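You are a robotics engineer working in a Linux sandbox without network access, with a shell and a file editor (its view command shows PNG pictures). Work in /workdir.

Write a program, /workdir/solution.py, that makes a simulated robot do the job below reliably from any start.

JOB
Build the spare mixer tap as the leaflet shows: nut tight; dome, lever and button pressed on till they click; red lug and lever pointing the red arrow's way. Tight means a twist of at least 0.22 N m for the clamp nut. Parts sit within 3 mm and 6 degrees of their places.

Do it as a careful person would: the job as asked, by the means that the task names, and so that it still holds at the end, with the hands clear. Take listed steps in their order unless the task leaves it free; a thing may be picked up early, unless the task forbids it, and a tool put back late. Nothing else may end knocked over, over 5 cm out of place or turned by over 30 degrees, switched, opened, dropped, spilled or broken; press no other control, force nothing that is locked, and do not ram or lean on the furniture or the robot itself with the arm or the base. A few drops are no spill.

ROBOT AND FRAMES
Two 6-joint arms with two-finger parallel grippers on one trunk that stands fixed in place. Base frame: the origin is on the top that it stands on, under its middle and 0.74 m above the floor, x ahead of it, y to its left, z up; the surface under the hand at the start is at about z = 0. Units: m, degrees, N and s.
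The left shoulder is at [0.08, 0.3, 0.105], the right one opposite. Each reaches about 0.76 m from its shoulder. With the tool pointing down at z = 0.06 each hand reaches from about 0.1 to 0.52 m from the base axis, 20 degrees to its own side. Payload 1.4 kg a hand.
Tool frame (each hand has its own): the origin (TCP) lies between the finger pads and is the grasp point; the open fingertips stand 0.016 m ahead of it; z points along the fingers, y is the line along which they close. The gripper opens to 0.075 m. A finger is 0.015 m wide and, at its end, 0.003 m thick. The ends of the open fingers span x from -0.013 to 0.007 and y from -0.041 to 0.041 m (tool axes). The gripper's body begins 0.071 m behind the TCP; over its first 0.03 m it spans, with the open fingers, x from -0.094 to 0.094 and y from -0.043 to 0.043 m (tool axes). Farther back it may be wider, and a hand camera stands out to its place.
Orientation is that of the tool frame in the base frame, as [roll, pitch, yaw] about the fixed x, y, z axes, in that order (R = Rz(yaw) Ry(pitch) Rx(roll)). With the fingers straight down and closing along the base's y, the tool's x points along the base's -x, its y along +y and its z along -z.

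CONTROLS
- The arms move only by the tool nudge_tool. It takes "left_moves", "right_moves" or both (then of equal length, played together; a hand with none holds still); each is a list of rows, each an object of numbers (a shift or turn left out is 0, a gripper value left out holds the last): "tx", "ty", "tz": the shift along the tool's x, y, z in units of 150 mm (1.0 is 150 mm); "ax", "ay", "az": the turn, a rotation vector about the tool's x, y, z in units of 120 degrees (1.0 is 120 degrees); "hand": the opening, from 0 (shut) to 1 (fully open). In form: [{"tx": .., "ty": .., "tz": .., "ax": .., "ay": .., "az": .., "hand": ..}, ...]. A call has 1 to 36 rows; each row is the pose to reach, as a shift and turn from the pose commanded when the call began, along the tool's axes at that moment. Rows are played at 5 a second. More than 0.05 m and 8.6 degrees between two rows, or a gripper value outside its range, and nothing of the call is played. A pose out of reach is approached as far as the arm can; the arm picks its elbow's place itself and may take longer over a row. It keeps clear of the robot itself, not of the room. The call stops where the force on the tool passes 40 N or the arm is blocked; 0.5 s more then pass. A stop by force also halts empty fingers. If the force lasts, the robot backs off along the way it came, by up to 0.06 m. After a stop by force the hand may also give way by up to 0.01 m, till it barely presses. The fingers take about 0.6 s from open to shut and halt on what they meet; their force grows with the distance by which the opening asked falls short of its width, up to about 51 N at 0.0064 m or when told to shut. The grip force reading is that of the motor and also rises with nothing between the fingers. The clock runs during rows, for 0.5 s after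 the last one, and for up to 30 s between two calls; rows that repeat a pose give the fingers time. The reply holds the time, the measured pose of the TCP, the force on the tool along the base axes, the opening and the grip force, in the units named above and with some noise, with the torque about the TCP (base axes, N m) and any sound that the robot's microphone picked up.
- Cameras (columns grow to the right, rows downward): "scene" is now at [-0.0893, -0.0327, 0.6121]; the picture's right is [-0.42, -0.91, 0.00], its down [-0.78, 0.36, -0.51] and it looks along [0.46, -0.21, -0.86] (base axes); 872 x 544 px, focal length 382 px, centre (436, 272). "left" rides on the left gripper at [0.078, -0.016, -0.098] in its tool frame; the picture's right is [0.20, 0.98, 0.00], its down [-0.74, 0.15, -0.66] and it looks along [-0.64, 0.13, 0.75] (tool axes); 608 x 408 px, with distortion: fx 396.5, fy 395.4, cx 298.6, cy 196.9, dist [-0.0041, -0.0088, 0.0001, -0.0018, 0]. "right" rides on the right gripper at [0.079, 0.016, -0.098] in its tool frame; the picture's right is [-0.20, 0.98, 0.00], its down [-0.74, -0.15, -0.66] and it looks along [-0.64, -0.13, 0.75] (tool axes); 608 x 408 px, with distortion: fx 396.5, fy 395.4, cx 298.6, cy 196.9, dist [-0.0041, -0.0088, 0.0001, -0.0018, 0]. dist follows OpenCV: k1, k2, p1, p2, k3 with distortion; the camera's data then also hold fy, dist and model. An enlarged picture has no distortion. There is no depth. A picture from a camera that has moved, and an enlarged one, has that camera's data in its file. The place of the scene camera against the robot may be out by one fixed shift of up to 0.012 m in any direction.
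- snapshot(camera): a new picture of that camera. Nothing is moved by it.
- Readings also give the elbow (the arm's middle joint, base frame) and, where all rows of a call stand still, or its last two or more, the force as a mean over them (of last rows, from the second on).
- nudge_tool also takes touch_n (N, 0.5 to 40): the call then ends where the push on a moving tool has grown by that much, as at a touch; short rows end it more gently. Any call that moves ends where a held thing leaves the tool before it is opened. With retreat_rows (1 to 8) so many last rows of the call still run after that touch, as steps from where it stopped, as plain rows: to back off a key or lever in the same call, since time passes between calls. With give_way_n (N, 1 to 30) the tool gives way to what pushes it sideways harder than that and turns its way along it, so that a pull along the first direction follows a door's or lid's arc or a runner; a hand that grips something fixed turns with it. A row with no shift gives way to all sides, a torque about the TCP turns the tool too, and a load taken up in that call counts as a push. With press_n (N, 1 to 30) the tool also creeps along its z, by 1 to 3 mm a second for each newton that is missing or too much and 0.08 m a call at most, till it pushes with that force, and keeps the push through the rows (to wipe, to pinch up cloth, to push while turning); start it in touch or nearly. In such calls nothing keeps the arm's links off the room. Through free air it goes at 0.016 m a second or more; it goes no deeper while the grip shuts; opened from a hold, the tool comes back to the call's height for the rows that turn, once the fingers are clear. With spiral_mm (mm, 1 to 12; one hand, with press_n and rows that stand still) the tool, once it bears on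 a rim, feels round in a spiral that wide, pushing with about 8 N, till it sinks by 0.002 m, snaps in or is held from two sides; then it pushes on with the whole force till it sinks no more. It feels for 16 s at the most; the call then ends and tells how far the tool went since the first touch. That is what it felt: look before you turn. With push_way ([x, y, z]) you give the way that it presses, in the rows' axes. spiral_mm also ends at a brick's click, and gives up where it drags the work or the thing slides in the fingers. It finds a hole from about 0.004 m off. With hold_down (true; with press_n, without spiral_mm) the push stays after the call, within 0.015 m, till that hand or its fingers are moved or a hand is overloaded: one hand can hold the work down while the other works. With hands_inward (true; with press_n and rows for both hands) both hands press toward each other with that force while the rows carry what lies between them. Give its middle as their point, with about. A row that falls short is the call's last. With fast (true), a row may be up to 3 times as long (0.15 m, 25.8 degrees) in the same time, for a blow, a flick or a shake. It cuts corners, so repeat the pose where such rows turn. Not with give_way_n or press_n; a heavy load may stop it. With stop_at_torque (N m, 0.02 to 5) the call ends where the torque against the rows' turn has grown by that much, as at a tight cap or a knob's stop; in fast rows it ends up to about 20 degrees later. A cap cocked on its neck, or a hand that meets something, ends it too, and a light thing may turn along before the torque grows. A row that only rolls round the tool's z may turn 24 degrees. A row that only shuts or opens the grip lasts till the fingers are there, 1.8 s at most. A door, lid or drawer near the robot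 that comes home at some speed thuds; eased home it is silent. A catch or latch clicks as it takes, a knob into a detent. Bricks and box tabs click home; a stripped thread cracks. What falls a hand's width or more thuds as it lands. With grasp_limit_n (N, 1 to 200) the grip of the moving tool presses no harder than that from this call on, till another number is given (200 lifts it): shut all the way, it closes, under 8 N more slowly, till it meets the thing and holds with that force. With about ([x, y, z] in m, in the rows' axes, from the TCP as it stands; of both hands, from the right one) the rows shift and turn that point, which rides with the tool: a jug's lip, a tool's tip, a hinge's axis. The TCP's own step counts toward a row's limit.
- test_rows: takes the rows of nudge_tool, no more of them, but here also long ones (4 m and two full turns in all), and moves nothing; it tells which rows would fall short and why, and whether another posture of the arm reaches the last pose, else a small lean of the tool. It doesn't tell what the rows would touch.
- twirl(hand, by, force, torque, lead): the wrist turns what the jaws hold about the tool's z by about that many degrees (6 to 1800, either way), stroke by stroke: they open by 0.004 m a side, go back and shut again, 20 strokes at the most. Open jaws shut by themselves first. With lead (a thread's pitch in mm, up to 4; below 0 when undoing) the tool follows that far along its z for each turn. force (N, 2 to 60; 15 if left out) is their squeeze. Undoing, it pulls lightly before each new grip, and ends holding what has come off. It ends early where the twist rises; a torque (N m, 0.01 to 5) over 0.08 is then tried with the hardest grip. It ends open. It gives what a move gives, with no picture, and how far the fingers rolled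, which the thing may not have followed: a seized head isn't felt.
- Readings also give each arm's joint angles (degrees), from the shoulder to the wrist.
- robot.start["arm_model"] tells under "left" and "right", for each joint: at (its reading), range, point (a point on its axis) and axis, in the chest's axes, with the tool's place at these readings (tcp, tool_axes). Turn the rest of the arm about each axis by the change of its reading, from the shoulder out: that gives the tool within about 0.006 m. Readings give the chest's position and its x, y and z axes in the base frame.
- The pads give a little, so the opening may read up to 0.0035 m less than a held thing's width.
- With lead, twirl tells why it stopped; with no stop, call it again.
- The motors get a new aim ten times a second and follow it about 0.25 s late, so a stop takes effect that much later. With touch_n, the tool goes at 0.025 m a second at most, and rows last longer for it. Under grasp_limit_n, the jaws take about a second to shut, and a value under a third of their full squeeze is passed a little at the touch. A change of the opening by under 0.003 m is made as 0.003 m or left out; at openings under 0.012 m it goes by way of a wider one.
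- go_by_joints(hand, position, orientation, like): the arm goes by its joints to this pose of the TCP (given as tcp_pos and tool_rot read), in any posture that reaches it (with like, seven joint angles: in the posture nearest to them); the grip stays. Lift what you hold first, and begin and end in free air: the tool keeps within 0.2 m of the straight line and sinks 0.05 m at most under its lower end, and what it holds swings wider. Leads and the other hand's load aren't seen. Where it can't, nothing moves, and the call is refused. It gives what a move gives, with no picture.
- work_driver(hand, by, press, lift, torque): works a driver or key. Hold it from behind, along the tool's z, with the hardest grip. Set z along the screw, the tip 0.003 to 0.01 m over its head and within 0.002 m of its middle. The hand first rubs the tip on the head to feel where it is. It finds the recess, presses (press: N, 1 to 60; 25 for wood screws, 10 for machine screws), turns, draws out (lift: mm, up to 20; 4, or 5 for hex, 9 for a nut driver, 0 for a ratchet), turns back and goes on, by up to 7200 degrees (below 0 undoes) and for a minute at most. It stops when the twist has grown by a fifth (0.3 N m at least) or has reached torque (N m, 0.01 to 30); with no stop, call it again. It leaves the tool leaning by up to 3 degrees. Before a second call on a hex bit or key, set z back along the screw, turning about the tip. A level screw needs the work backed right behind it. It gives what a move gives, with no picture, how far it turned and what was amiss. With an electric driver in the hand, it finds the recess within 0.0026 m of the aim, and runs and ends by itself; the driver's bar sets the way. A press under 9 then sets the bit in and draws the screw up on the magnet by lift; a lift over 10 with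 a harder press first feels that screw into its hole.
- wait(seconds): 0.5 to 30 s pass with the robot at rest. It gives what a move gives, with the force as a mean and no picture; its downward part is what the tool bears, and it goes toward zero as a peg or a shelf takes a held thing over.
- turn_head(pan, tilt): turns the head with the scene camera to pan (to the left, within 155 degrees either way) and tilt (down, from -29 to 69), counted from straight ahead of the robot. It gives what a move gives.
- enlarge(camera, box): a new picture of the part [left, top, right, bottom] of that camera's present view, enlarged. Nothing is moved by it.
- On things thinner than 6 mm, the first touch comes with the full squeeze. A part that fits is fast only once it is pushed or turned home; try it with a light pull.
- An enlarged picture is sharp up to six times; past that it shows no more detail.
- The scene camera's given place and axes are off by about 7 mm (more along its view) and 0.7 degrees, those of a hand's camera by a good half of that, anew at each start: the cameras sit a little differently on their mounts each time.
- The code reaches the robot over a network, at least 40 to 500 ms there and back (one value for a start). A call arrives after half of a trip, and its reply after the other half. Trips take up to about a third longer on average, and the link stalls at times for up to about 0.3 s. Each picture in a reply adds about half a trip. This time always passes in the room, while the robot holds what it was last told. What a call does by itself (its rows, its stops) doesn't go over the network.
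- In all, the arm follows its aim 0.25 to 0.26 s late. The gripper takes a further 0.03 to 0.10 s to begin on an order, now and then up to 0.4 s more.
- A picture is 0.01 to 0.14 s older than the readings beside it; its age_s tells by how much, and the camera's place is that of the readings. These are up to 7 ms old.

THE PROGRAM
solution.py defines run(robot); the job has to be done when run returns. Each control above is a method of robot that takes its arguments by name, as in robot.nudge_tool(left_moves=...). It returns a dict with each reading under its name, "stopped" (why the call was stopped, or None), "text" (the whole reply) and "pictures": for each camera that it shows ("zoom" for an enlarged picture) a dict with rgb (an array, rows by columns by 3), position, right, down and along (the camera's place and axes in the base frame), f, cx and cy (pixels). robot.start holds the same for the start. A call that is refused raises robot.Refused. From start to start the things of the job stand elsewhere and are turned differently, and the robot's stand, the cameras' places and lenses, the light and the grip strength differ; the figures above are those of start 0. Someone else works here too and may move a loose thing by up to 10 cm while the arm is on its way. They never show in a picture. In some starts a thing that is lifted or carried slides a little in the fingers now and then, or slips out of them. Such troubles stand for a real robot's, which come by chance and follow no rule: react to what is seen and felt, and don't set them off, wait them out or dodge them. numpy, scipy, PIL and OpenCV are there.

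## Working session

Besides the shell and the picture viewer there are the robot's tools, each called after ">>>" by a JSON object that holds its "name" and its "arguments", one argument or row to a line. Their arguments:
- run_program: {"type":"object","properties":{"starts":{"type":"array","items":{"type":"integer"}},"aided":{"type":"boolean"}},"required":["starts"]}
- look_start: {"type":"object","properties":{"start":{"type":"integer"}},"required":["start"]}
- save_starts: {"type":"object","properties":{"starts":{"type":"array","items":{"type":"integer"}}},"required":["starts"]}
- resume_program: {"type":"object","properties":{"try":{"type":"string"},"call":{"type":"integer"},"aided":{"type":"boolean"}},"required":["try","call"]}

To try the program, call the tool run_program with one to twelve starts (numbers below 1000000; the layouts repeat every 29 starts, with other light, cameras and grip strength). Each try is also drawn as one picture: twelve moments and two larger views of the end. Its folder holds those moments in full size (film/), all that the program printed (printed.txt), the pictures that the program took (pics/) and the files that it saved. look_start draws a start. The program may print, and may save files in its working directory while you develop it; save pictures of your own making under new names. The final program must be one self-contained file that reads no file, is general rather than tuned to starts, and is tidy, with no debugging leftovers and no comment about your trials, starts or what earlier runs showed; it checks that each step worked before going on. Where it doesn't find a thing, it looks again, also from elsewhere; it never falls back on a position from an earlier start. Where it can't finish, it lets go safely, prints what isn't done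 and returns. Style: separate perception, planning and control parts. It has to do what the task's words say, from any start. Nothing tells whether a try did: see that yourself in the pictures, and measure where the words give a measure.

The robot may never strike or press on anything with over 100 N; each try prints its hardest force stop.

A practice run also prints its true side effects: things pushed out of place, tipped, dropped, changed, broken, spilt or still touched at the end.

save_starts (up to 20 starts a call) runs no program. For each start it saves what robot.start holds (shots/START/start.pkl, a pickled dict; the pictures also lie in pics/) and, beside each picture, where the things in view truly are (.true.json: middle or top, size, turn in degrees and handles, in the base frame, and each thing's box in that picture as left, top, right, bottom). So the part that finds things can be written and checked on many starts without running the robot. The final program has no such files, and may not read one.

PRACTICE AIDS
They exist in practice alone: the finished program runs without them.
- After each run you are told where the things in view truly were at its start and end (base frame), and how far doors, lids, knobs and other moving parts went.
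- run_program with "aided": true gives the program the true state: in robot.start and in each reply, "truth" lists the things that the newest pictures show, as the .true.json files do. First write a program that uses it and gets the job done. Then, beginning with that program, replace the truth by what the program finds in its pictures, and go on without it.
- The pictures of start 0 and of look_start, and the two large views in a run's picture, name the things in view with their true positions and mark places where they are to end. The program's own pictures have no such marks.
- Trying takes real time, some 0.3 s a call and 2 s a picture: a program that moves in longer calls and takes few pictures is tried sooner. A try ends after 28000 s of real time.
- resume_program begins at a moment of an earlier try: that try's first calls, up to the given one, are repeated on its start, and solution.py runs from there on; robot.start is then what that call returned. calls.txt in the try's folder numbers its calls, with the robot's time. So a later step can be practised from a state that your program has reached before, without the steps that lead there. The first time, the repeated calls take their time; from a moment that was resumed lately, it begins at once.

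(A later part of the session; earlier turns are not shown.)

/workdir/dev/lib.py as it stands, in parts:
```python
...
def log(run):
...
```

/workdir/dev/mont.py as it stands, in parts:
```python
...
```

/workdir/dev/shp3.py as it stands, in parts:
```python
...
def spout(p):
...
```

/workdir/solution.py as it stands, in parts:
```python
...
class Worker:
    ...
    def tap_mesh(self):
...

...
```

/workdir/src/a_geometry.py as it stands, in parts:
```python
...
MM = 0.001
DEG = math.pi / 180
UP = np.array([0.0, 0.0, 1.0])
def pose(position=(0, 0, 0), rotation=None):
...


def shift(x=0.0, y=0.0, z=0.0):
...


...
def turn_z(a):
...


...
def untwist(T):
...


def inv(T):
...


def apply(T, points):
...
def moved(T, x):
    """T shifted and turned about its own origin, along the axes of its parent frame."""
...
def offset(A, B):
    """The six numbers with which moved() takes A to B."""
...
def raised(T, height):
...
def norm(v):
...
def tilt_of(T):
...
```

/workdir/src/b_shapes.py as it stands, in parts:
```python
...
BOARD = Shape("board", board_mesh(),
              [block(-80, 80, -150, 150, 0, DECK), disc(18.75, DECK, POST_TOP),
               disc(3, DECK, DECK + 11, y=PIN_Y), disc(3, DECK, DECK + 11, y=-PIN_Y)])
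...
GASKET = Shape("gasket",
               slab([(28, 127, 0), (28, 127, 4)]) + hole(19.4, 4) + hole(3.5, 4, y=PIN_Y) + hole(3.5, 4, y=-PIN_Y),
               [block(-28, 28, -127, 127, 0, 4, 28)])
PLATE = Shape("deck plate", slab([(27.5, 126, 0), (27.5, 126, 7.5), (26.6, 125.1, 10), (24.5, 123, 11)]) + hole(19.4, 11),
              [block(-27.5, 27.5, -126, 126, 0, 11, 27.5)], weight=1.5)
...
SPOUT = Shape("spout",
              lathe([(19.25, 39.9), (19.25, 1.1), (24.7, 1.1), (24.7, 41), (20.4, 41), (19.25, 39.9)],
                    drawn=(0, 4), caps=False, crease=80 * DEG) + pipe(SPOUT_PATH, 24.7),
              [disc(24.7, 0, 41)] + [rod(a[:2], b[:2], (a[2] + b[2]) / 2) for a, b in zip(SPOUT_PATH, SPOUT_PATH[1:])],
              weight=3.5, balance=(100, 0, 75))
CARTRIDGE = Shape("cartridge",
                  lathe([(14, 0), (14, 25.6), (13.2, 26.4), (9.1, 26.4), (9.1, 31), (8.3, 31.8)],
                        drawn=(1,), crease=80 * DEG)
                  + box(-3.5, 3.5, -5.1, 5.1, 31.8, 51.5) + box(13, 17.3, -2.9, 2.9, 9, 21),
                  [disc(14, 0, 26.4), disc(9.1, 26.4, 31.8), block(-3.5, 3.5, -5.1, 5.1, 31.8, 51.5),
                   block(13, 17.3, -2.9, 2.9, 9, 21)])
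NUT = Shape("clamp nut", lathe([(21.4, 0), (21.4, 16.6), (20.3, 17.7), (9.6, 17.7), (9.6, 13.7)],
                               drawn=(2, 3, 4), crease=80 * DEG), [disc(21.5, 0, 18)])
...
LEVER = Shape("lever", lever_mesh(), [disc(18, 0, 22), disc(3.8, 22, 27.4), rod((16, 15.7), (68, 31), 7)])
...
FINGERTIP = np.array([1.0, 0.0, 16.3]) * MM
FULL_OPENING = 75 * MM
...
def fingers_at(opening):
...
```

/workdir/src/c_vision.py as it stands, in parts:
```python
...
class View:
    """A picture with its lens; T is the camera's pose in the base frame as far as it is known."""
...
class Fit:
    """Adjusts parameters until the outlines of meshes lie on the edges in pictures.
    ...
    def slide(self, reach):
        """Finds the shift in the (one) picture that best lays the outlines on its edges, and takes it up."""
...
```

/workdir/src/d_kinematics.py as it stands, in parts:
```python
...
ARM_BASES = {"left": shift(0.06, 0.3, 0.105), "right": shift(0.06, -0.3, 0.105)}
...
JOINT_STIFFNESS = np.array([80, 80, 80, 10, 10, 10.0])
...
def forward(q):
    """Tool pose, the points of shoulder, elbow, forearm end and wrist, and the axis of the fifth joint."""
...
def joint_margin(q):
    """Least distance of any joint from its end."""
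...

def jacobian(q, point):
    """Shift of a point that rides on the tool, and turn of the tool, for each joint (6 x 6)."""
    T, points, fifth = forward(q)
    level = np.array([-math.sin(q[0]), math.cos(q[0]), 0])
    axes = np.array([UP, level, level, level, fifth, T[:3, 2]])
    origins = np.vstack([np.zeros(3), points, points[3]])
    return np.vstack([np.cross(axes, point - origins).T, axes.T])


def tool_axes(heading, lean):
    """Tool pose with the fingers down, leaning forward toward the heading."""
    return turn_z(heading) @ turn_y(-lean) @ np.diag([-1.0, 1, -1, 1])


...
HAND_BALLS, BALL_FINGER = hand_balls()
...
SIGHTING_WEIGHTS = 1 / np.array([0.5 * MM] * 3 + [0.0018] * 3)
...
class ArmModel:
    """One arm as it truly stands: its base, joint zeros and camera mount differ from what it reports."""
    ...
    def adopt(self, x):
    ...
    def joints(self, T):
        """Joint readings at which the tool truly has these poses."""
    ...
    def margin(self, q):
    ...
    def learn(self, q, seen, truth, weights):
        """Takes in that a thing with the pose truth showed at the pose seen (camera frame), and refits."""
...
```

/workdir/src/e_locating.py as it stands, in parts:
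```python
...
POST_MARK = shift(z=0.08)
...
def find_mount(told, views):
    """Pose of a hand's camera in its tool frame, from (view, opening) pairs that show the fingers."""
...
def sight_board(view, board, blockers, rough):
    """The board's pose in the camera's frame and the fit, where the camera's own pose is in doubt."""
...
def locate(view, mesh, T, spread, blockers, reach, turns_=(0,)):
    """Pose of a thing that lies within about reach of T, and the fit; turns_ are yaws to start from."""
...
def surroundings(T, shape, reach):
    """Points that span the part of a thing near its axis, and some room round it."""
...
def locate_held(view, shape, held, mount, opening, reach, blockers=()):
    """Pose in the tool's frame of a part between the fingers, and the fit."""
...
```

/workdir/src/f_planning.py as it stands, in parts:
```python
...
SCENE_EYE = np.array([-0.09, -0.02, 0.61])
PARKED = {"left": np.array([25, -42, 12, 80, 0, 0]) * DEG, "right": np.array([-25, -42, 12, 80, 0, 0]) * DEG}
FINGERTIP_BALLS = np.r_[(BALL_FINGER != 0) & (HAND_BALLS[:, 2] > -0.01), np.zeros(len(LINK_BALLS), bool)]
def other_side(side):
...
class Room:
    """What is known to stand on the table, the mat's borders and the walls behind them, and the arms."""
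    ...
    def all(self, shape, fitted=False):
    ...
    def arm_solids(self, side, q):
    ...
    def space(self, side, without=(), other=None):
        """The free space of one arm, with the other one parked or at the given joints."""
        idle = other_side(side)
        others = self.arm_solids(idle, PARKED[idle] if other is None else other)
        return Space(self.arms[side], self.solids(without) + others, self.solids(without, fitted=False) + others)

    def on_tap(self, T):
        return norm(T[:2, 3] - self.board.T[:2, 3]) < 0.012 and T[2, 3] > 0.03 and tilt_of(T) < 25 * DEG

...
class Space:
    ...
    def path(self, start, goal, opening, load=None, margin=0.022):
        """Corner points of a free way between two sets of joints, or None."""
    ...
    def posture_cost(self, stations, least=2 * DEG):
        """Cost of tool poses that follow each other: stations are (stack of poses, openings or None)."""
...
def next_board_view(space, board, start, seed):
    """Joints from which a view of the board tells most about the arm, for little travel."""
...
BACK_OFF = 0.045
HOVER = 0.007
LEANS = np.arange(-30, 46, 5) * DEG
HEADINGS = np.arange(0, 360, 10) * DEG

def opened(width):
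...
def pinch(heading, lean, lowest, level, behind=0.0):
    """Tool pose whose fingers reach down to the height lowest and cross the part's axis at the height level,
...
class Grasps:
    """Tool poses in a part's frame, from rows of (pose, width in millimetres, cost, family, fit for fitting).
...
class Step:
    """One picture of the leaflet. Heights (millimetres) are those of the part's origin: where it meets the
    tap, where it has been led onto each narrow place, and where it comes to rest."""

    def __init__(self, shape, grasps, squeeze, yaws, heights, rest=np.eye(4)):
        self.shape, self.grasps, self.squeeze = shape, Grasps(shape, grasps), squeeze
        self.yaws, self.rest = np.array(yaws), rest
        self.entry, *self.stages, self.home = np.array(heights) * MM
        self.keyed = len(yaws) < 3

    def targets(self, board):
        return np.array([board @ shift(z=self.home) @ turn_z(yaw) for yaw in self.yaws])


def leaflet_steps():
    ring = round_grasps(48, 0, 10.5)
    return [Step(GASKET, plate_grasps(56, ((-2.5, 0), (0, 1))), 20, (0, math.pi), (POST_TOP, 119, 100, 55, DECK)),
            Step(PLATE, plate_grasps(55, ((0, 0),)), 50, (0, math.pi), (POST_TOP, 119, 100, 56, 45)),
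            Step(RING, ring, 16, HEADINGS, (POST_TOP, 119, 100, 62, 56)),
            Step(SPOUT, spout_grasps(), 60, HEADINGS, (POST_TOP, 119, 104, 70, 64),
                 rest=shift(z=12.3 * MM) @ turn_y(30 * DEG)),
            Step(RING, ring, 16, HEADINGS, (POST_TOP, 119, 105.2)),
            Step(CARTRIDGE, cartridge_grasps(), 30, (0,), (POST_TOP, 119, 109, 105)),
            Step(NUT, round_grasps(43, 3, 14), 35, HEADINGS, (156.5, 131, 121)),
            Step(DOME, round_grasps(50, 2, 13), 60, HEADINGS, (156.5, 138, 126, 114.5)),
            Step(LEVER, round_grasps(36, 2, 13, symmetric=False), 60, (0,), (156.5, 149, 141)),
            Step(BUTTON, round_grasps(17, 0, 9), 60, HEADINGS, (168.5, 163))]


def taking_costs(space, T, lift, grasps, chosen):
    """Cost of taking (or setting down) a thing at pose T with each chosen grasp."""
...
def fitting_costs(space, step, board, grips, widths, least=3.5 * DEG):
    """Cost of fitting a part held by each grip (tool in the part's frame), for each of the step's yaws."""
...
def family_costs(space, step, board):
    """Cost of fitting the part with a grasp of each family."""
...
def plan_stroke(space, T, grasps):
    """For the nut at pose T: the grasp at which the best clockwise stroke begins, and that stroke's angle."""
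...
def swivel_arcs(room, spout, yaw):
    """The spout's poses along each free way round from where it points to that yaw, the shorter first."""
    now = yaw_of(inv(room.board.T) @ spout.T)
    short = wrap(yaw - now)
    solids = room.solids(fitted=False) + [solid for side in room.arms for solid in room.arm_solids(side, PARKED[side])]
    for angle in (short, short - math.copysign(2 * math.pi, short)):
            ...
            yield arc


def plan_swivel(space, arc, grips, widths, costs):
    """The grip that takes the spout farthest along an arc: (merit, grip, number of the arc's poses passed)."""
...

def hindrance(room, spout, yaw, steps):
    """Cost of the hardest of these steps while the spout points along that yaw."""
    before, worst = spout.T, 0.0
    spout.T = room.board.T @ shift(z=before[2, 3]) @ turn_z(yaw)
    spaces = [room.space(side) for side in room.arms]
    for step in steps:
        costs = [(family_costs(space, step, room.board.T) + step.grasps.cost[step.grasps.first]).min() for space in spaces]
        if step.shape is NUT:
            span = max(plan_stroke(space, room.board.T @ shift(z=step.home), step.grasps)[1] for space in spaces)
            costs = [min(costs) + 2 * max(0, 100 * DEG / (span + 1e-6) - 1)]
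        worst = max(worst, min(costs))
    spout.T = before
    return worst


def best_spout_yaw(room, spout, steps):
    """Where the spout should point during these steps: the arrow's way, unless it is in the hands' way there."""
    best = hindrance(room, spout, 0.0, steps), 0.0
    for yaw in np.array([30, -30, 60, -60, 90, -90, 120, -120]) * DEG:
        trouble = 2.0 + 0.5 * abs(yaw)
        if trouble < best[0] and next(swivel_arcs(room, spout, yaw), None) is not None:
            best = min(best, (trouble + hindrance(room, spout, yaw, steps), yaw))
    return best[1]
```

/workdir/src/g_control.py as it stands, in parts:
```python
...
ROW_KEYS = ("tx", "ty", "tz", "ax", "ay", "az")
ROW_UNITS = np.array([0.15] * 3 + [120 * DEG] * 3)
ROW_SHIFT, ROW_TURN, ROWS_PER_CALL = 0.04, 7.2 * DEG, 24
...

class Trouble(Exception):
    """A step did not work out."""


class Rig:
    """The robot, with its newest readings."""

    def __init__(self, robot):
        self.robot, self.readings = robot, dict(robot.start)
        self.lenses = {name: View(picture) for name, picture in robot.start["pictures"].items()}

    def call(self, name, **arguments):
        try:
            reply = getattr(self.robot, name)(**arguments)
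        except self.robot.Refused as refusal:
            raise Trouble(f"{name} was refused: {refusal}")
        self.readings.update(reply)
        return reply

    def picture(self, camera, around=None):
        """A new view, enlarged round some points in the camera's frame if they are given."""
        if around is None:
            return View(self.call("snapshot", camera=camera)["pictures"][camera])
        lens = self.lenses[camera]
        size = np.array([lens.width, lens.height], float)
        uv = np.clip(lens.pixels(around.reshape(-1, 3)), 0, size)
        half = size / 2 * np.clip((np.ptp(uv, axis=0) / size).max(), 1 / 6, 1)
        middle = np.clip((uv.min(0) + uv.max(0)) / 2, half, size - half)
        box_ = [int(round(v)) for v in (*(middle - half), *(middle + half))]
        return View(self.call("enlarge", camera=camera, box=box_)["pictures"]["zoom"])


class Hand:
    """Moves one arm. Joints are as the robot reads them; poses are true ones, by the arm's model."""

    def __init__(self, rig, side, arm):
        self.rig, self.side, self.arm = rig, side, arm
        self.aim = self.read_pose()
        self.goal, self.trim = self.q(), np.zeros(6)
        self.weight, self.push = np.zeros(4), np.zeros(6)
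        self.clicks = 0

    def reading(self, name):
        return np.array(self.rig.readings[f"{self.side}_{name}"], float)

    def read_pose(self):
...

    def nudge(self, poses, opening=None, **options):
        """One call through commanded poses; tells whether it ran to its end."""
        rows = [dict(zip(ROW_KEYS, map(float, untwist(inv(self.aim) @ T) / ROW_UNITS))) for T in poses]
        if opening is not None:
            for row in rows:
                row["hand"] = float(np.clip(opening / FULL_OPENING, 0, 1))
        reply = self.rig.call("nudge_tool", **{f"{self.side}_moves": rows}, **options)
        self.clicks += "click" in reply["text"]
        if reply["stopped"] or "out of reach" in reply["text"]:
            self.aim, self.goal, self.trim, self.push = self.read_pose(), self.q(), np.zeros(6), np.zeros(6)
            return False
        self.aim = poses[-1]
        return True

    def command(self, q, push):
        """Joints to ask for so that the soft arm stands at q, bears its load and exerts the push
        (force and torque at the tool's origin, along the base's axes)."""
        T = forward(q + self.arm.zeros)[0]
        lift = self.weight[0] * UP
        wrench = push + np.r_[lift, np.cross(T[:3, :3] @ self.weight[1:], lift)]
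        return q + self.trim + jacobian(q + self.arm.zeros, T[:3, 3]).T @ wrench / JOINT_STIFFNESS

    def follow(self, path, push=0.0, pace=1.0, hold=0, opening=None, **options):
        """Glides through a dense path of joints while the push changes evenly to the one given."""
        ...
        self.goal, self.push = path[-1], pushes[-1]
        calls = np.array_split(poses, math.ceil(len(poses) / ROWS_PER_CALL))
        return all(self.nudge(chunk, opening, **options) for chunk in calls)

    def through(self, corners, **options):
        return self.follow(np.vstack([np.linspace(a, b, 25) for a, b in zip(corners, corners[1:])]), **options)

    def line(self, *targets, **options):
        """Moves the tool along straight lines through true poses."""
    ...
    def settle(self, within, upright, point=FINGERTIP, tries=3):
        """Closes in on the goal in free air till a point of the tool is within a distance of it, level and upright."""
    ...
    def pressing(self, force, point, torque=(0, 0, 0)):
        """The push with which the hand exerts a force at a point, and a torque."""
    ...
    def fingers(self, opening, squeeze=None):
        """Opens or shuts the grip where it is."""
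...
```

```bash
cd /workdir/dev; cat > v.py <<'EOF'
from lib import *
L=log('013_start28')
for e in L:
    if 'heard' in e['r']['text'] or e['r']['stopped']:
        print(e['n'],e['name'],{k:v for k,v in e['args'].items() if 'moves' not in k},list(e['r'].keys()));print(e['r']['text'][:1500]);print('---')
print(L[0]['r'].keys())
EOF
python v.py | cut -c1-420; grep -n "stroke" ../runs/013_start28/printed.txt | cut -c1-200; grep -n "lower want" ../runs/013_start28/printed.txt | tail -12 | cut -c1-200
```

```text
330 nudge_tool {'stop_at_torque': 0.3} ['stopped', 'text', 'time_s', 'left_tcp_pos', 'left_tool_rot', 'left_force', 'left_moment', 'left_opening', 'left_gripper_force', 'left_joint angles', 'left_elbow', 'right_tcp_pos', 'right_tool_rot', 'right_force', 'right_moment', 'right_opening', 'right_gripper_force', 'right_joint angles', 'right_elbow', "left joints allow a turn about the tool's z of", 'chest position', 'ches
time_s: 489.8
left_tcp_pos: [0.3062, 0.1134, 0.1389]
left_tool_rot: [-177.0, 3.0, -150.6]
left_force: [1.0, -0.9, -0.2]
left_moment: [-0.16, 0.04, -0.13]
left_opening: 0.0426
left_gripper_force: 37.3
left_joint angles: [30.7, 8.7, 0.0, 91.7, 75.5, 91.1, 60.0]
left_elbow: [0.1109, 0.2691, 0.366]
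right_tcp_pos: [0.1926, -0.3619, 0.262]
right_tool_rot: [-179.8, 39.7, 154.8]
right_force: [0.4, 0.4, -0.1]
right_moment: [0.01, -0.01, 0.02]
right_opening: 0.0644
right_gripper_force: 0.1
right_joint angles: [-24.4, -41.9, 0.0, 102.2, 80.0, 90.7, 0.6]
right_elbow: [-0.082, -0.2351, 0.3021]
left joints allow a turn about the tool's z of: [190.0, -50.0]
chest position: [-0.0002, -0.0, 0.105]
chest axes: [[1.0, 0.0, 0.0], [0.0, 1.0, 0.0], [0.0, 0.0, 1.0]]
head pan, tilt: [12.5, 58.4]
stopped in row 5 (left hand): the torque grew by the amount asked; the commanded pose is now the measured one
---
375 nudge_tool {} ['stopped', 'text', 'time_s', 'left_tcp_pos', 'left_tool_rot', 'left_force', 'left_moment', 'left_opening', 'left_gripper_force', 'left_joint angles', 'left_elbow', 'right_tcp_pos', 'right_tool_rot', 'right_force', 'right_moment', 'right_opening', 'right_gripper_force', 'right_joint angles', 'right_elbow', "right joints allow a turn about the tool's z of", 'chest position', 'chest axes', 'head pan, 
time_s: 541.6
left_tcp_pos: [0.187, 0.3591, 0.2622]
left_tool_rot: [-179.9, 40.2, -154.1]
left_force: [0.7, 0.2, 0.9]
left_moment: [-0.03, 0.03, 0.0]
left_opening: 0.0588
left_gripper_force: 0.2
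left_joint angles: [-24.2, -43.3, 0.0, 102.4, 80.7, 91.0, 1.3]
left_elbow: [-0.0869, 0.2339, 0.297]
right_tcp_pos: [0.3057, 0.1171, 0.1362]
right_tool_rot: [179.9, 25.7, -117.4]
right_force: [-0.4, -0.5, 17.3]
right_moment: [-0.13, 0.05, -0.08]
right_opening: 0.0499
right_gripper_force: 49.4
right_joint angles: [59.2, 35.4, 0.0, 56.5, 62.4, 88.4, -3.1]
right_elbow: [0.148, -0.151, 0.3201]
right joints allow a turn about the tool's z of: [120.0, -120.0]
chest position: [-0.0002, -0.0, 0.105]
chest axes: [[1.0, 0.0, 0.0002], [0.0, 1.0, 0.0001], [-0.0002, -0.0001, 1.0]]
head pan, tilt: [12.5, 58.4]
heard: snap
---
dict_keys(['stopped', 'text', 'time_s', 'left_tcp_pos', 'left_tool_rot', 'left_force', 'left_moment', 'left_opening', 'left_gripper_force', 'left_joint angles', 'left_elbow', 'right_tcp_pos', 'right_tool_rot', 'right_force', 'right_moment', 'right_opening', 'right_gripper_force', 'right_joint angles', 'right_elbow', "right joints allow a turn about the tool's z of", 'chest position', 'chest axes', 'head pan, tilt', '
82:stroke 145 5 180.0
84:   [289 396s] stroke 0 turned 180 dz -1.7 miss [-0.86  0.3  -1.3  -0.18  0.44  0.19] F [-1.8 -0.6  0.6] M [ 0.03 -0.02  0.07] op 43.3 35.6
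88:   [296 413s] stroke 1 turned 180 dz -1.7 miss [-1.02 -0.08 -2.22 -0.04  0.44  0.38] F [-1.6  0.3  0.8] M [ 0.01 -0.09  0.07] op 43.3 38.9
92:   [303 429s] stroke 2 turned 180 dz -1.2 miss [-0.98 -1.17 -1.88 -0.02  0.28  0.39] F [ 0.7 -0.9  2.8] M [0.15 0.12 0.08] op 43.3 39.3
96:   [310 446s] stroke 3 turned 180 dz -1.5 miss [-0.98 -1.06 -1.65 -0.08  0.23  0.1 ] F [ 2.4 -1.1  3.5] M [0.19 0.23 0.04] op 43.2 39.0
100:   [317 462s] stroke 4 turned 180 dz -1.5 miss [-0.89 -0.96 -1.48 -0.02  0.31 -0.01] F [1.6 0.  2.6] M [ 0.18  0.12 -0.02] op 43.2 38.5
104:   [324 478s] stroke 5 turned 180 dz -1.4 miss [-1.1  -0.35 -1.53 -0.02  0.31  0.09] F [-0.6  1.   0.5] M [0.05 0.01 0.05] op 42.9 38.1
109:   [330 490s] stroke 6 turned 23 dz 0.1 miss [0. 0. 0. 0. 0. 0.] F [ 1.  -0.9 -0.2] M [-0.16  0.04 -0.13] op 42.6 37.3
72:   [273 373s] lower want 25.0 got 22.5 miss [-2.25  1.55 -2.49  0.33  0.59  0.14] F [ 1.4 -0.8  0.2] M [-0.01  0.01 -0.03] op 43.6 29.6
76:   [276 376s] lower want 3.0 got 1.3 miss [-0.38  1.15 -1.68  0.45  0.3  -0.04] F [ 1.5 -0.6 -0.3] M [0.03 0.05 0.01] op 43.6 29.5
78:   [278 378s] lower want 0.0 got -0.3 miss [-0.65  1.15 -0.28  0.08 -0.17 -0.04] F [-1.3  0.7  1.7] M [-0.05 -0.13 -0.05] op 43.6 29.9
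129:   [362 529s] lower want 33.5 got 28.1 miss [-0.02 -0.76 -5.38 -0.86  0.48  0.14] F [ 0.1 -0.6  0.2] M [-0.01  0.    0.01] op 49.9 49.7
133:   [365 532s] lower want 3.0 got 2.6 miss [-0.09 -0.14 -0.41 -0.32  0.06  0.13] F [0.2 0.8 0.8] M [-0.01  0.    0.  ] op 49.9 49.7
135:   [367 534s] lower want 0.0 got 1.7 miss [-0.3  -0.08  1.67  0.07 -0.04  0.28] F [0.6 0.8 5.1] M [-0.08  0.01  0.  ] op 49.9 49.8
137:   [369 536s] lower want 0.0 got 1.2 miss [-0.49 -0.3   1.17  0.07 -0.04  0.38] F [0.2 0.9 7.7] M [-0.09  0.07 -0.01] op 49.9 49.9
139:   [371 538s] lower want 0.0 got -0.0 miss [ 0.02 -0.92 -0.01 -0.1   0.05  0.27] F [-1.1 -1.8  9.4] M [-0.04  0.01 -0.02] op 49.9 49.9
141:   [373 540s] lower want 0.0 got -0.5 miss [-0.48 -1.04 -0.51 -0.28  0.14  0.37] F [ 0.6  1.  14.9] M [-0.04  0.05  0.03] op 49.9 49.5
144:   [375 542s] lower want 0.0 got -2.8 miss [-2.06 -1.61 -2.81 -0.68  0.25  0.42] F [-0.4 -0.5 17.3] M [-0.13  0.05 -0.08] op 49.9 49.4
146:   [377 544s] lower want 0.0 got -5.4 miss [-2.33 -3.07 -5.37 -1.21  0.53  0.41] F [-0.9  0.3 21. ] M [-0.1   0.01 -0.07] op 49.9 50.5
148:   [379 545s] lower want 0.0 got -10.3 miss [ -2.6   -3.4  -10.26  -1.61   0.84   0.44] F [ 1.   1.2 25.9] M [-0.16 -0.06 -0.03] op 49.9 49.9
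```

```bash
cd /workdir; df -h . | tail -1; du -sh runs shots; ls runs/013_start28/pics | head; cat runs/013_start28/pics/$(ls runs/013_start28/pics | grep json | head -1); free -g | head -2; grep -n "^ *27[5-9]\|^ *28[0-9]\|^ *32[4-9]\|^ *33[0-6]\|^ *38[5-8]" runs/013_start28/calls.txt | cut -c1-110 | head -40
```

```text
/dev/vda        252G  2.3G   79G   3% /
558M	runs
119M	shots
207_scene.json
207_scene.png
210_zoom.json
210_zoom.png
218_zoom.json
218_zoom.png
223_zoom.json
223_zoom.png
227_zoom.json
227_zoom.png
{"position": [-0.0829, 0.0171, 0.6133], "right": [0.2172, -0.9761, 0.0], "down": [-0.8314, -0.185, -0.524], "along": [0.5115, 0.1138, -0.8517], "f": 339.2, "cx": 436.0, "cy": 272.0, "age_s": 0.109}               total        used        free      shared  buff/cache   available
Mem:               3           0           3           0           0           3
275:275 373.7 s snapshot
276:276 375.7 s nudge_tool
277:277 375.8 s snapshot
278:278 377.6 s nudge_tool
279:279 377.8 s snapshot
280:280 379.0 s nudge_tool
281:281 380.1 s nudge_tool
282:282 381.5 s nudge_tool
283:283 381.7 s enlarge
284:284 382.0 s snapshot
285:285 386.3 s nudge_tool
286:286 388.0 s nudge_tool
287:287 389.4 s nudge_tool
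288:288 392.9 s nudge_tool
289:289 396.3 s nudge_tool
324:324 478.3 s nudge_tool
325:325 478.5 s snapshot
326:326 479.8 s nudge_tool
327:327 483.3 s nudge_tool
328:328 486.6 s nudge_tool
329:329 488.0 s nudge_tool
330:330 489.8 s nudge_tool
331:331 490.0 s snapshot
332:332 491.1 s nudge_tool
333:333 492.2 s nudge_tool
334:334 493.5 s nudge_tool
335:335 493.6 s enlarge
336:336 494.0 s snapshot
385:385 552.5 s enlarge
386:386 552.8 s snapshot
387:387 557.6 s nudge_tool
388:388 557.8 s enlarge
```

```bash
cd /workdir; python - <<'EOF'
import re
def sub(f,a,b):
    s=open(f).read();assert s.count(a)==1,(f,a,s.count(a));open(f,'w').write(s.replace(a,b))
f='src/d_kinematics.py';s=open(f).read()
i=s.index('def jacobian');j=s.index('def tool_axes')
s=s[:i]+'''def strain(q, wrench):
    """How far the soft joints have to be asked beyond q for a force and a torque at the tool's origin."""
    T, points, fifth = forward(q)
    level = np.stack([-np.sin(q[..., 0]), np.cos(q[..., 0]), 0 * q[..., 0]], -1)
    axes = np.stack([UP + 0 * level, level, level, level, fifth, T[..., :3, 2]], -2)
    levers = T[..., None, :3, 3] - np.concatenate([0 * points[..., :1, :], points, points[..., 3:, :]], -2)
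    return np.concatenate([np.cross(axes, levers), axes], -1) @ wrench / JOINT_STIFFNESS


'''+s[j:]
open(f,'w').write(s)

f='src/f_planning.py'
sub(f,'''PARKED = {"left": np.array([25, -42, 12, 80, 0, 0]) * DEG, "right": np.array([-25, -42, 12, 80, 0, 0]) * DEG}''',
'''FOLDED = np.array([0, -42, 12, 80, 0, 0]) * DEG
PARKED = np.array([0, -38, -22, 75, 0, 0]) * DEG''')
sub(f,'PARKED[idle] if other is None','PARKED if other is None')
sub(f,'room.arm_solids(side, PARKED[side])','room.arm_solids(side, PARKED)')
s=open(f).read()
i=s.index('def hindrance')
s=s[:i]+'''def hindrance(room, spout, yaw, steps):
    """How much harder than usual these steps are while the spout points along that yaw."""
    before, total = spout.T, 0.0
    spout.T = room.board.T @ shift(z=before[2, 3]) @ turn_z(yaw)
    for step in steps:
        grasps, spaces = step.grasps, [room.space(side) for side in room.arms]
        costs = [min((family_costs(space, step, room.board.T) + grasps.cost[grasps.first]).min() for space in spaces)]
        if step.shape is NUT:
            span = max(plan_stroke(space, room.board.T @ shift(z=step.home), grasps)[1] for space in spaces)
            costs[0] += 2 * max(0, 100 * DEG / (span + 1e-6) - 1)
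        for thing in room.all(step.shape):
            costs.append(min((taking_costs(room.space(side, [thing]), thing.T, room.lift(thing), grasps, slice(None))
                              + grasps.cost).min() for side in room.arms))
        total += np.clip(np.array(costs) - 2.0, 0, 20).sum()
    spout.T = before
    return total


def best_spout_yaw(room, spout, steps):
    """Where the spout should point during these steps: the arrow's way, unless it is in the hands' way there."""
    best = hindrance(room, spout, 0.0, steps), 0.0
    for yaw in np.array([30, -30, 60, -60, 90, -90, 120, -120]) * DEG:
        trouble = 3.0 + 0.5 * abs(yaw)
        if trouble < best[0] and next(swivel_arcs(room, spout, yaw), None) is not None:
            best = min(best, (trouble + hindrance(room, spout, yaw, steps), yaw))
    return best[1]


def plan_press(space, T, step):
    """Cost and tool pose for pressing a part at pose T down with the fingertips on its top."""
    height, gap = step.crown
    poses = T @ np.array([pinch(heading, lean, height, height) for lean in LEANS for heading in HEADINGS])
    cost = space.posture_cost([(raised(poses, 0.003), gap * MM), (raised(poses, 0.025), gap * MM)])
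    strained = (lambda q: q + strain(q, np.r_[-PRESS_FORCES[-1] * UP, 0, 0, 0]))(space.arm.joints(poses))
    cost += np.where(joint_margin(strained) > 0, 0, 6) + np.repeat((LEANS / (25 * DEG)) ** 2, len(HEADINGS))
    return cost.min(), poses[cost.argmin()]
'''
open(f,'w').write(s)
sub(f,'''HOVER = 0.007
''','''HOVER = 0.007
PRESS_FORCES = (9, 14, 18, 22, 26, 30, 34)
''')
sub(f,'''    tap, where it has been led onto each narrow place, and where it comes to rest."""

    def __init__(self, shape, grasps, squeeze, yaws, heights, rest=np.eye(4)):
        self.shape, self.grasps, self.squeeze = shape, Grasps(shape, grasps), squeeze
        self.yaws, self.rest = np.array(yaws), rest''','''    tap, where it has been led onto each narrow place, and where it comes to rest. A part that clicks on has
    a crown: the height of its top and the gap between the fingertips that press on it."""

    def __init__(self, shape, grasps, squeeze, yaws, heights, rest=np.eye(4), crown=None):
        self.shape, self.grasps, self.squeeze = shape, Grasps(shape, grasps), squeeze
        self.yaws, self.rest, self.crown = np.array(yaws), rest, crown''')
sub(f,'(156.5, 138, 126, 114.5)),','(156.5, 138, 126, 114.5), crown=(25.7, 26)),')
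sub(f,'(156.5, 149, 141)),','(156.5, 149, 141), crown=(22, 16)),')
sub(f,'(168.5, 163))]','(168.5, 163), crown=(10.5, 0))]')

f='src/g_control.py';s=open(f).read()
i=s.index('class Trouble');j=s.index('    def reading(self')
s=s[:i]+'''class Trouble(Exception):
    """A step did not work out."""


class Stopped(Trouble):
    """The robot ended a move early."""


class Rig:
    """The robot, with its newest readings and the number of clicks heard."""

    def __init__(self, robot):
        self.robot, self.readings, self.clicks = robot, dict(robot.start), 0
        self.lenses = {name: View(picture) for name, picture in robot.start["pictures"].items()}

    def call(self, name, **arguments):
        try:
            reply = getattr(self.robot, name)(**arguments)
        except self.robot.Refused as refusal:
            raise Trouble(f"{name} was refused: {refusal}")
        self.readings.update(reply)
        heard = reply["text"].partition("heard:")[2].partition("\\n")[0]
        self.clicks += "snap" in heard or "click" in heard
        return reply

    def picture(self, camera, around=None):
        """A new view, enlarged round some points in the camera's frame if they are given."""
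        if around is None:
            return View(self.call("snapshot", camera=camera)["pictures"][camera])
        lens = self.lenses[camera]
        size = np.array([lens.width, lens.height], float)
        uv = np.clip(lens.pixels(around.reshape(-1, 3)), 0, size)
        half = size / 2 * np.clip((np.ptp(uv, axis=0) / size).max(), 1 / 6, 1)
        middle = np.clip((uv.min(0) + uv.max(0)) / 2, half, size - half)
        box_ = [int(round(v)) for v in (*(middle - half), *(middle + half))]
        return View(self.call("enlarge", camera=camera, box=box_)["pictures"]["zoom"])


class Head:
    """The scene camera; error is how it truly sits against its told pose."""

    def __init__(self, rig):
        self.rig, self.error, self.angles = rig, np.eye(4), None
        self.told = rig.lenses["scene"].told

    def camera(self):
        return self.told @ self.error

    def turn(self, pan, tilt):
        """Turns to these degrees, and gives the whole view."""
        if self.angles != (pan, tilt):
            self.rig.call("turn_head", pan=pan, tilt=tilt)
            self.angles = pan, tilt
        return self.picture()

    def picture(self, around=None):
        """A new view, enlarged round some points in the base frame."""
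        view = self.rig.picture("scene", None if around is None else apply(inv(self.camera()), around))
        self.told = view.told
        view.T = self.camera()
        return view


class Hand:
    """Moves one arm. Joints are as the robot reads them; poses are true ones, by the arm's model.
    load is the thing in the fingers and held its pose in the tool's frame."""

    def __init__(self, rig, side):
        self.rig, self.side = rig, side
        self.arm = ArmModel(side, inv(self.read_pose()) @ rig.lenses[side].told)
        self.load = self.held = None
        self.resume()

    def resume(self):
        """Takes the measured pose as the commanded one, as the robot does after a stop."""
        self.aim, self.goal, self.trim, self.push = self.read_pose(), self.q(), np.zeros(6), np.zeros(6)

'''+s[j:]
i=s.index('    def nudge(');j=s.index('    def follow(')
s=s[:i]+'''    def nudge(self, poses, opening=None, **options):
        """One call through commanded poses."""
        rows = [dict(zip(ROW_KEYS, map(float, untwist(inv(self.aim) @ T) / ROW_UNITS))) for T in poses]
        if opening is not None:
            for row in rows:
                row["hand"] = float(np.clip(opening / FULL_OPENING, 0, 1))
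        reply = self.rig.call("nudge_tool", **{f"{self.side}_moves": rows}, **options)
        if reply["stopped"] or "out of reach" in reply["text"]:
            self.resume()
            raise Stopped(f"the {self.side} arm was stopped: {reply['stopped'] or 'out of reach'}")
        self.aim = poses[-1]

    def command(self, q, push):
        """Joints to ask for so that the soft arm stands at q, bears its load and exerts the push
        (force and torque at the tool's origin, along the base's axes)."""
        if self.load is not None:
            lift = self.load.shape.weight * UP
            lever = self.arm.tool(q)[:3, :3] @ apply(self.held, self.load.shape.balance)
            push = push + np.r_[lift, np.cross(lever, lift)]
        return q + self.trim + strain(q + self.arm.zeros, push)

'''+s[j:]
s=s.replace('''        calls = np.array_split(poses, math.ceil(len(poses) / ROWS_PER_CALL))
        return all(self.nudge(chunk, opening, **options) for chunk in calls)
''','''        for chunk in np.array_split(poses, math.ceil(len(poses) / ROWS_PER_CALL)):
            self.nudge(chunk, opening, **options)
''').replace('        return self.follow(','        self.follow(')
open(f,'w').write(s)
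EOF
cat > src/h_skills.py <<'EOF'


# ======================================================================================
# CONTROL: the skills from which the job is put together
# ======================================================================================

CORNERS = np.vstack([np.eye(3), -np.eye(3)])
PITCH = 1.5 * MM
TIGHT = 0.36


class Missing(Trouble):
    """A thing is not where it was."""


class Worker:
    """The head and the two hands in their room."""

    def __init__(self, robot):
        self.rig, self.room = Rig(robot), Room()
        self.head = Head(self.rig)
        self.hands = {side: Hand(self.rig, side) for side in ARM_BASES}
        self.room.arms = {side: hand.arm for side, hand in self.hands.items()}

    def space(self, hand, without=()):
        other = self.hands[other_side(hand.side)]
        return self.room.space(hand.side, [*without, hand.load, other.load], other.q())

    def travel(self, hand, goal, opening=None, margin=0.022):
        """Takes a hand and what it holds to these joints by a free way."""
        if np.isnan(goal).any():
            raise Trouble("a pose is out of reach")
        load = hand.load and (hand.load.shape, hand.held)
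        corners = self.space(hand).path(hand.goal, goal, max(opening or 0, hand.opening()), load, margin)
        if corners is None:
            raise Trouble("there is no free way")
        hand.through(corners, pace=0.8 if load else 1.0, hold=1, opening=opening)

    def park(self, but=None):
        for hand in self.hands.values():
            if hand is not but and np.abs(hand.goal - PARKED).max() > 2 * DEG:
                self.travel(hand, PARKED)

    def unfold(self):
        """Draws both hands up and back from where they begin, before anything is known of the room."""
        for hand in self.hands.values():
            hand.through([hand.goal, FOLDED, PARKED])

    def blockers(self, hand, view, without=()):
        """The fingers and the things that may hide something in this view."""
        back = inv(view.T)
        near = [thing for thing in self.room.things if thing not in without and thing is not hand.load
                and norm(thing.middle() - view.T[:3, 3]) < 0.25 + thing.shape.radius]
        return [(fingers_at(hand.opening()), inv(hand.arm.mount))] + [(t.shape.mesh, back @ t.T) for t in near]

    def calibrate(self, hand):
        """Finds the camera's mount from the fingers, and the arm's true geometry from views of the board."""
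        arm, board, views = hand.arm, self.room.board, []
        self.travel(hand, FOLDED)
        for opening in (FULL_OPENING, 0.02):
            hand.fingers(opening)
            views.append((hand.picture(), hand.opening()))
        arm.seen_mount = find_mount(arm.seen_mount, views)
        arm.adopt(arm.x)
        for attempt in range(10):
            if len(arm.sightings) >= 5:
                return
            goal = next_board_view(self.space(hand), board, hand.goal, attempt)
            self.travel(hand, goal, FULL_OPENING, margin=0.022 if len(arm.sightings) > 1 else 0.05)
            view = hand.picture()
            seen, fit = sight_board(view, board, self.blockers(hand, view, [board]), len(arm.sightings) < 2)
            if fit.support > 0.4 and fit.count > 80:
                arm.learn(hand.q(), seen @ POST_MARK, board.T @ POST_MARK, SIGHTING_WEIGHTS)
        if len(arm.sightings) < 3:
            raise Trouble(f"the {hand.side} camera did not find the board")

    # ---------------------------------------------------------------- taking and setting down

    def look_at(self, hand, thing, reach=0.012):
        """Looks closely at a thing and puts its pose right."""
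        view, shape = hand.picture(surroundings(thing.T, thing.shape, reach)), thing.shape
        tilt = 0.05 if shape is SPOUT or tilt_of(thing.T) > 2 * DEG else 0.006
        turns_ = {CARTRIDGE: (-0.5, 0, 0.5), LEVER: (-0.12, 0, 0.12)}.get(shape, (0,))
        yaw = {CARTRIDGE: 0.4, LEVER: 0.12, SPOUT: 0.05, GASKET: 0.04, PLATE: 0.04}.get(shape, 1e-4)
        T, fit = locate(view, shape.mesh, thing.T, [reach / 2, reach / 2, 0.002, tilt, tilt, yaw],
                        self.blockers(hand, view, [thing]), reach, turns_)
        if fit.support < 0.4:
            raise Missing(f"the {shape.name} is not where it was")
        return T

    def close_on(self, hand, at, width, squeeze):
        """Moves the open fingers in from behind to the tool pose at, and shuts them on something that wide."""
        hand.line(at @ shift(z=-0.7 * BACK_OFF), raised(at, 0.003), pace=0.6, hold=1)
        hand.settle(0.9 * MM, 3 * MM, tries=2)
        on_mat = apply(at, HAND_BALLS[:, :3])[:, 2].min() < 0.003
        hand.line(at, hold=1, push=hand.pressing(-1.5 * on_mat * UP, apply(at, FINGERTIP)))
        if not on_mat:
            hand.settle(1.2 * MM, 1.2 * MM, tries=2)
        before = hand.tool()
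        if not -0.0045 < hand.fingers(0.0, squeeze) - width < 0.003:
            self.back_off(hand, width)
            raise Trouble("the fingers did not close on the part")
        return before

    def back_off(self, hand, width):
        """Takes the strain off the arm, opens the fingers and draws them back."""
        hand.line(hand.tool())
        hand.fingers(opened(width))
        hand.line(hand.tool() @ shift(z=-BACK_OFF), pace=0.6)

    def take(self, hand, thing, step, grasp):
        """Picks a thing up with one of the step's grasps."""
        grip, width = step.grasps.T[grasp], step.grasps.width[grasp]
        self.travel(hand, hand.arm.joints(thing.T @ grip @ shift(z=-BACK_OFF)), opened(width))
        thing.T = self.look_at(hand, thing)
        at, lift = thing.T @ grip, self.room.lift(thing)
        hand.held = inv(self.close_on(hand, at, width, step.squeeze)) @ thing.T
        hand.held[1, 3] = inv(grip)[1, 3]
        hand.load = thing
        hand.line(raised(at, lift), pace=0.4, hold=1)
        self.check_grip(hand, width)

    @staticmethod
    def check_grip(hand, width):
        if hand.opening() < width - 0.005:
            raise Missing(f"the {hand.load.shape.name} slipped out of the fingers")

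    def let_go(self, hand):
        thing, hand.load = hand.load, None
        thing.T = hand.tool() @ hand.held
        self.back_off(hand, hand.opening())

    def set_down(self, hand, spot):
        """Puts the held thing on the mat at this pose."""
        shape = hand.load.shape
        self.travel(hand, hand.arm.joints(raised(spot, 0.025) @ inv(hand.held)))
        view = hand.picture(surroundings(hand.tool() @ hand.held, shape, 0.012))
        held, fit = locate_held(view, shape, hand.held, hand.arm.mount, hand.opening(), 0.006)
        if fit.support > 0.45 and hand.arm.margin(hand.arm.joints(spot @ inv(held))) > 0:
            hand.held = held
        hand.line(raised(spot, 0.006) @ inv(hand.held), pace=0.4)
        hand.line(spot @ inv(hand.held), pace=0.15, hold=1, push=hand.pressing(-3 * UP, hand.tool()[:3, 3]))
        self.let_go(hand)

    # ---------------------------------------------------------------- fitting

    def look_at_fit(self, hand, height, reach):
        """Measures the held part and the tap in one view; returns the board's pose as it shows from here."""
        tool, shape = hand.tool(), hand.load.shape
        corners = CORNERS * (0.05 if shape in (GASKET, PLATE) else 0.03 + reach)
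        around = np.vstack([apply(tool @ hand.held, (0, 0, min(shape.top, 0.04) / 2)) + corners,
                            apply(self.room.board.T, (0, 0, height - 0.02)) + corners])
        view = (self.head if shape is SPOUT else hand).picture(around)
        board, held = locate_fit(view, self.room.board.T, self.room.tap_mesh(), height, shape, tool, hand.held,
                                 hand.opening(), reach)
        if held is not None:
            hand.held = held
        return board if held is not None else None

    def hover(self, hand, step):
        """Brings the held part exactly over its place; returns the part's pose at home."""
        board, yaw, found = self.room.board.T, None, 0
        for look in range(7):
            costs = fitting_costs(self.space(hand), step, self.room.board.T, inv(hand.held)[None],
                                  np.array([hand.opening()]), 1 * DEG)[0]
            if not np.isfinite(costs.min()):
                raise Trouble(f"the {step.shape.name} cannot be fitted as it is held")
            if yaw is None or costs[yaw] > costs.min() + 4:
                yaw, found = costs.argmin(), 0
                above = shift(z=step.entry + HOVER) @ turn_z(step.yaws[yaw])
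                q = hand.arm.joints(np.array([raised(board, more) @ above @ inv(hand.held) for more in (0.012, 0.006, 0)]))
                self.travel(hand, q[np.argmax(hand.arm.margin(q) >= min(2 * DEG, hand.arm.margin(q).max()))])
            seen = self.look_at_fit(hand, step.entry, (0.003 if found else 0.005) * (1 + look // 3))
            if seen is None:
                seen = self.look_at_fit(hand, step.entry, 0.012)
            if seen is None:
                raise Missing(f"the {step.shape.name} and the tap do not show together")
            board, found = seen, found + 1
            miss = offset(hand.tool() @ hand.held, board @ above)
            if found > 1 and norm(miss[:2]) < (0.6 + 0.2 * found) * MM and norm(miss[3:]) < (0.6 + 0.2 * found) * DEG:
                return board @ shift(z=step.home) @ turn_z(step.yaws[yaw])
            if hand.arm.margin(hand.arm.joints(board @ above @ inv(hand.held))) > 0:
                hand.line(board @ above @ inv(hand.held), pace=0.5, hold=1)
                hand.settle(0.6 * MM, 3 * MM, point=hand.held[:3, 3], tries=2)
        raise Trouble(f"the {step.shape.name} could not be lined up")

    @staticmethod
    def lower(hand, T, force, pace=0.25):
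        """Lowers the held part toward the pose T with some push; tells by how much it stays above it."""
        hand.line(T @ inv(hand.held), pace=pace, hold=1, push=hand.pressing(-force * UP, T[:3, 3]))
        return (hand.tool() @ hand.held)[2, 3] - T[2, 3]

    @staticmethod
    def wiggle(hand, T, radius, swing):
        """Feels round for the way in; tells by how much the held part stays above the pose T."""
        a = np.linspace(0, 4 * math.pi, 49)
        size = np.minimum(1, np.minimum(a, a[::-1]) / 2.5)
        poses = [moved(T, (radius * s * math.cos(b), radius * s * math.sin(b), 0, 0, 0, swing * s * math.sin(b / 2)))
                 for b, s in zip(a, size)]
        hand.follow(hand.arm.joints(np.array(poses) @ inv(hand.held)), hand.push, pace=0.08, hold=1)
        return (hand.tool() @ hand.held)[2, 3] - T[2, 3]

    def slide_on(self, hand, step, home):
        """Leads the held part over each narrow place down to its home; where it jams it is lifted off again."""
        for height in (*step.stages, step.home):
            T = raised(home, height - step.home)
            allowed = 0.0045 if step.crown and height == step.home else 0.0025
            lag = self.lower(hand, T, 2.5 if height == step.home else 1.5)
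            for radius in (1.5 * MM, 3 * MM):
                if lag > allowed:
                    self.lower(hand, T, 3.0)
                    lag = self.wiggle(hand, T, radius, step.keyed * radius / (0.1 if step.shape.radius > 0.1 else 0.03))
            if lag > allowed:
                self.lower(hand, raised(home, step.entry + HOVER - step.home), 0.0)
                raise Trouble(f"the {step.shape.name} did not slide on")

    def press(self, hand, point, clicks):
        """Presses down at a point, harder and harder, till it clicks or the fingers slide; tells if it clicked."""
        at = hand.tool()
        for force in PRESS_FORCES:
            push = hand.pressing(-force * UP, point)
            if self.rig.clicks > clicks or hand.tool()[2, 3] < at[2, 3] - 0.007 \
                    or joint_margin(hand.command(hand.goal, push)) < -1.5 * DEG:
                break
            hand.follow(hand.goal[None], push, pace=0.35, hold=1)
        hand.line(hand.tool(), pace=0.5)
        return self.rig.clicks > clicks

    def press_on_top(self, thing, step):
        """Presses a part that sits on the tap with the fingertips; tells if it clicked."""
        self.park()
        (cost, at), hand = min(((plan_press(self.space(hand, [thing]), thing.T, step), hand)
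                                for hand in self.hands.values()), key=lambda plan: plan[0][0])
        if not np.isfinite(cost):
            raise Trouble(f"the {step.shape.name} cannot be reached from above")
        self.travel(hand, hand.arm.joints(raised(at, 0.025)), 0.03)
        at = self.look_at(hand, thing, 0.004) @ inv(thing.T) @ at
        hand.line(raised(at, 0.005), pace=0.4, hold=1, opening=step.crown[1] * MM)
        hand.settle(0.6 * MM, 2 * MM)
        hand.line(at, pace=0.15, hold=1, push=hand.pressing(-3 * UP, apply(at, FINGERTIP)))
        clicked = self.press(hand, apply(at, FINGERTIP), self.rig.clicks)
        hand.line(raised(at, 0.025), pace=0.5)
        return clicked

    # ---------------------------------------------------------------- turning

    def tighten(self, nut, step):
        """Runs the nut down stroke by stroke and draws it tight."""
        (grasp, span), hand = max(((plan_stroke(self.space(hand, [nut]), nut.T, step.grasps), hand)
                                   for hand in self.hands.values()), key=lambda plan: plan[0][1])
        if span < 30 * DEG:
            raise Trouble("the nut cannot be turned")
        grip, width = step.grasps.T[grasp], step.grasps.width[grasp]
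        self.park(but=hand)
        self.travel(hand, hand.arm.joints(nut.T @ grip @ shift(z=-BACK_OFF)), opened(width))
        T = self.look_at(hand, nut, 0.004)
        T = pose(T[:3, 3], nut.T[:3, :3])
        self.close_on(hand, T @ grip, width, step.squeeze)
        angles = np.linspace(0, span - 6 * DEG, 30)
        for _ in range(math.ceil(1700 * DEG / angles[-1])):
            sink = np.minimum(angles * PITCH / (2 * math.pi), max(0.0, T[2, 3] - step.home + 0.005))
            arc = hand.arm.joints(np.array([raised(T, -dz) @ turn_z(-a) @ grip for a, dz in zip(angles, sink)]))
            try:
                hand.follow(arc, hand.pressing(-3 * UP, T[:3, 3]), stop_at_torque=0.2)
            except Stopped:
                if self.draw_tight(hand, T[:3, 3]):
                    self.back_off(hand, width)
                    return
            T = raised(T, -sink[np.abs(arc - hand.q()).sum(1).argmin()])
            hand.fingers(width + 0.012)
            back = hand.arm.joints(np.array([T @ turn_z(-a) @ grip for a in angles]))
            hand.follow(back[np.abs(back - hand.q()).sum(1).argmin()::-1], hold=1)
            hand.fingers(0.0, step.squeeze)
        self.back_off(hand, width)
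        raise Trouble("the nut did not get tight")

    @staticmethod
    def draw_tight(hand, axis):
        """With the hardest grip turns slowly on about an upright axis; tells whether the twist got high enough."""
        hand.fingers(0.0, 60)
        for _ in range(12):
            ahead = pose(axis) @ turn_z(-(TIGHT + 0.12) / JOINT_STIFFNESS[5]) @ pose(-axis) @ hand.tool()
            if hand.arm.margin(hand.arm.joints(ahead)) < 0:
                break
            hand.line(ahead, pace=0.2, hold=2)
            if -hand.miss()[5] * JOINT_STIFFNESS[5] > TIGHT:
                return True
        return False

    def swivel(self, spout, step, yaw):
        """Leads the spout round by its pipe toward a yaw, as far as one grasp can take it."""
        grasps = step.grasps
        plans = [(*plan_swivel(self.space(hand, [spout]), arc, grasps.T, grasps.width, grasps.cost / 3), hand, arc)
                 for arc in list(swivel_arcs(self.room, spout, yaw))[:1] for hand in self.hands.values()]
        merit, grasp, count, hand, arc = max(plans, key=lambda plan: plan[0], default=(-np.inf,) + (None,) * 4)
        if not np.isfinite(merit):
            raise Trouble("the spout cannot be swivelled")
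        grip, width = grasps.T[grasp], grasps.width[grasp]
        self.park(but=hand)
        self.travel(hand, hand.arm.joints(arc[0] @ grip @ shift(z=-BACK_OFF)), opened(width))
        self.close_on(hand, arc[0] @ grip, width, 15)
        hand.line(*(arc[1:count] @ grip), pace=0.5, hold=1)
        hand.settle(1.0 * MM, 5 * MM, tries=2)
        spout.T = arc[count - 1]
        self.back_off(hand, width)
EOF
python - <<'EOF'
def sub(f,a,b):
    s=open(f).read();assert s.count(a)==1,(f,a,s.count(a));open(f,'w').write(s.replace(a,b))
f='/workdir/src/f_planning.py'
sub(f,'''    def on_tap(self, T):''','''    def tap_mesh(self, without=()):
        """The board with all that is fitted on it, in the board's frame."""
        return sum((thing.shape.mesh.at(inv(self.board.T) @ thing.T) for thing in self.things
                    if thing.fitted and thing is not self.board and thing not in without), BOARD.mesh)

    def on_tap(self, T):''')
open('/workdir/src/e_locating.py','a').write('''

def locate_fit(view, board, tap, height, shape, tool, held, opening, reach):
    """The board's pose and a held part's pose in the tool's frame, as they show together in one view;
    the latter is None unless both are found."""
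    back, mark = inv(view.T), board @ shift(z=height)
    pixels = reach * view.focal[0] / norm(mark[:3, 3] - view.T[:3, 3])

    def body(x):
        return tap, back @ moved(mark, x) @ shift(z=-height)

    def fit_tap(part):
        return Fit(lambda x: [(view, *body(x))], [0.3 * reach] * 3 + [0.003] * 3,
                   [(fingers_at(opening), back @ tool), (shape.mesh, back @ tool @ part)]
                   ).slide(pixels).settle(max(6, pixels / 2))

    tap_fit = fit_tap(held)
    found, part_fit = locate_held(view, shape, held, inv(tool) @ view.T, opening,
                                  reach * (3 if shape is SPOUT else 1), [body(tap_fit.x)])
    if norm(offset(held, found)[:3]) > 1.5 * MM:
        tap_fit = fit_tap(found)
    both = part_fit.support > 0.45 and tap_fit.support > 0.3
    return moved(mark, tap_fit.x) @ shift(z=-height), found if both else None
''')
EOF
grep -n "fitlook" runs/01[13]*/printed.txt | awk '{print $4,$5}' | tr '\n' ';'
```

```text
0.92 1.00;0.94 1.00;0.90 1.00;0.90 0.91;0.90 0.91;0.90 0.97;0.79 0.77;0.83 0.79;0.85 0.76;0.84 0.79;0.89 0.97;0.89 0.97;0.85 1.00;0.87 1.00;0.85 0.97;0.84 1.00;0.90 0.97;0.89 0.83;0.90 0.86;0.91 0.97;0.92 0.97;0.87 0.86;0.86 0.87;0.85 0.85;0.70 0.70;0.72 0.70;0.71 0.70;0.71 0.68;0.73 0.72;0.78 0.72;0.77 0.74;0.78 0.73;0.86 0.76;0.91 0.80;0.77 0.63;0.74 0.60;0.77 0.62;0.79 0.64;0.77 0.64;0.77 0.69;0.79 0.67;0.78 0.70;0.78 0.73;0.94 0.56;0.96 0.49;0.96 0.54;0.95 0.51;0.89 0.50;0.79 0.57;0.81 0.58;0.81 0.60;0.81 0.58;0.86 0.54;
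```

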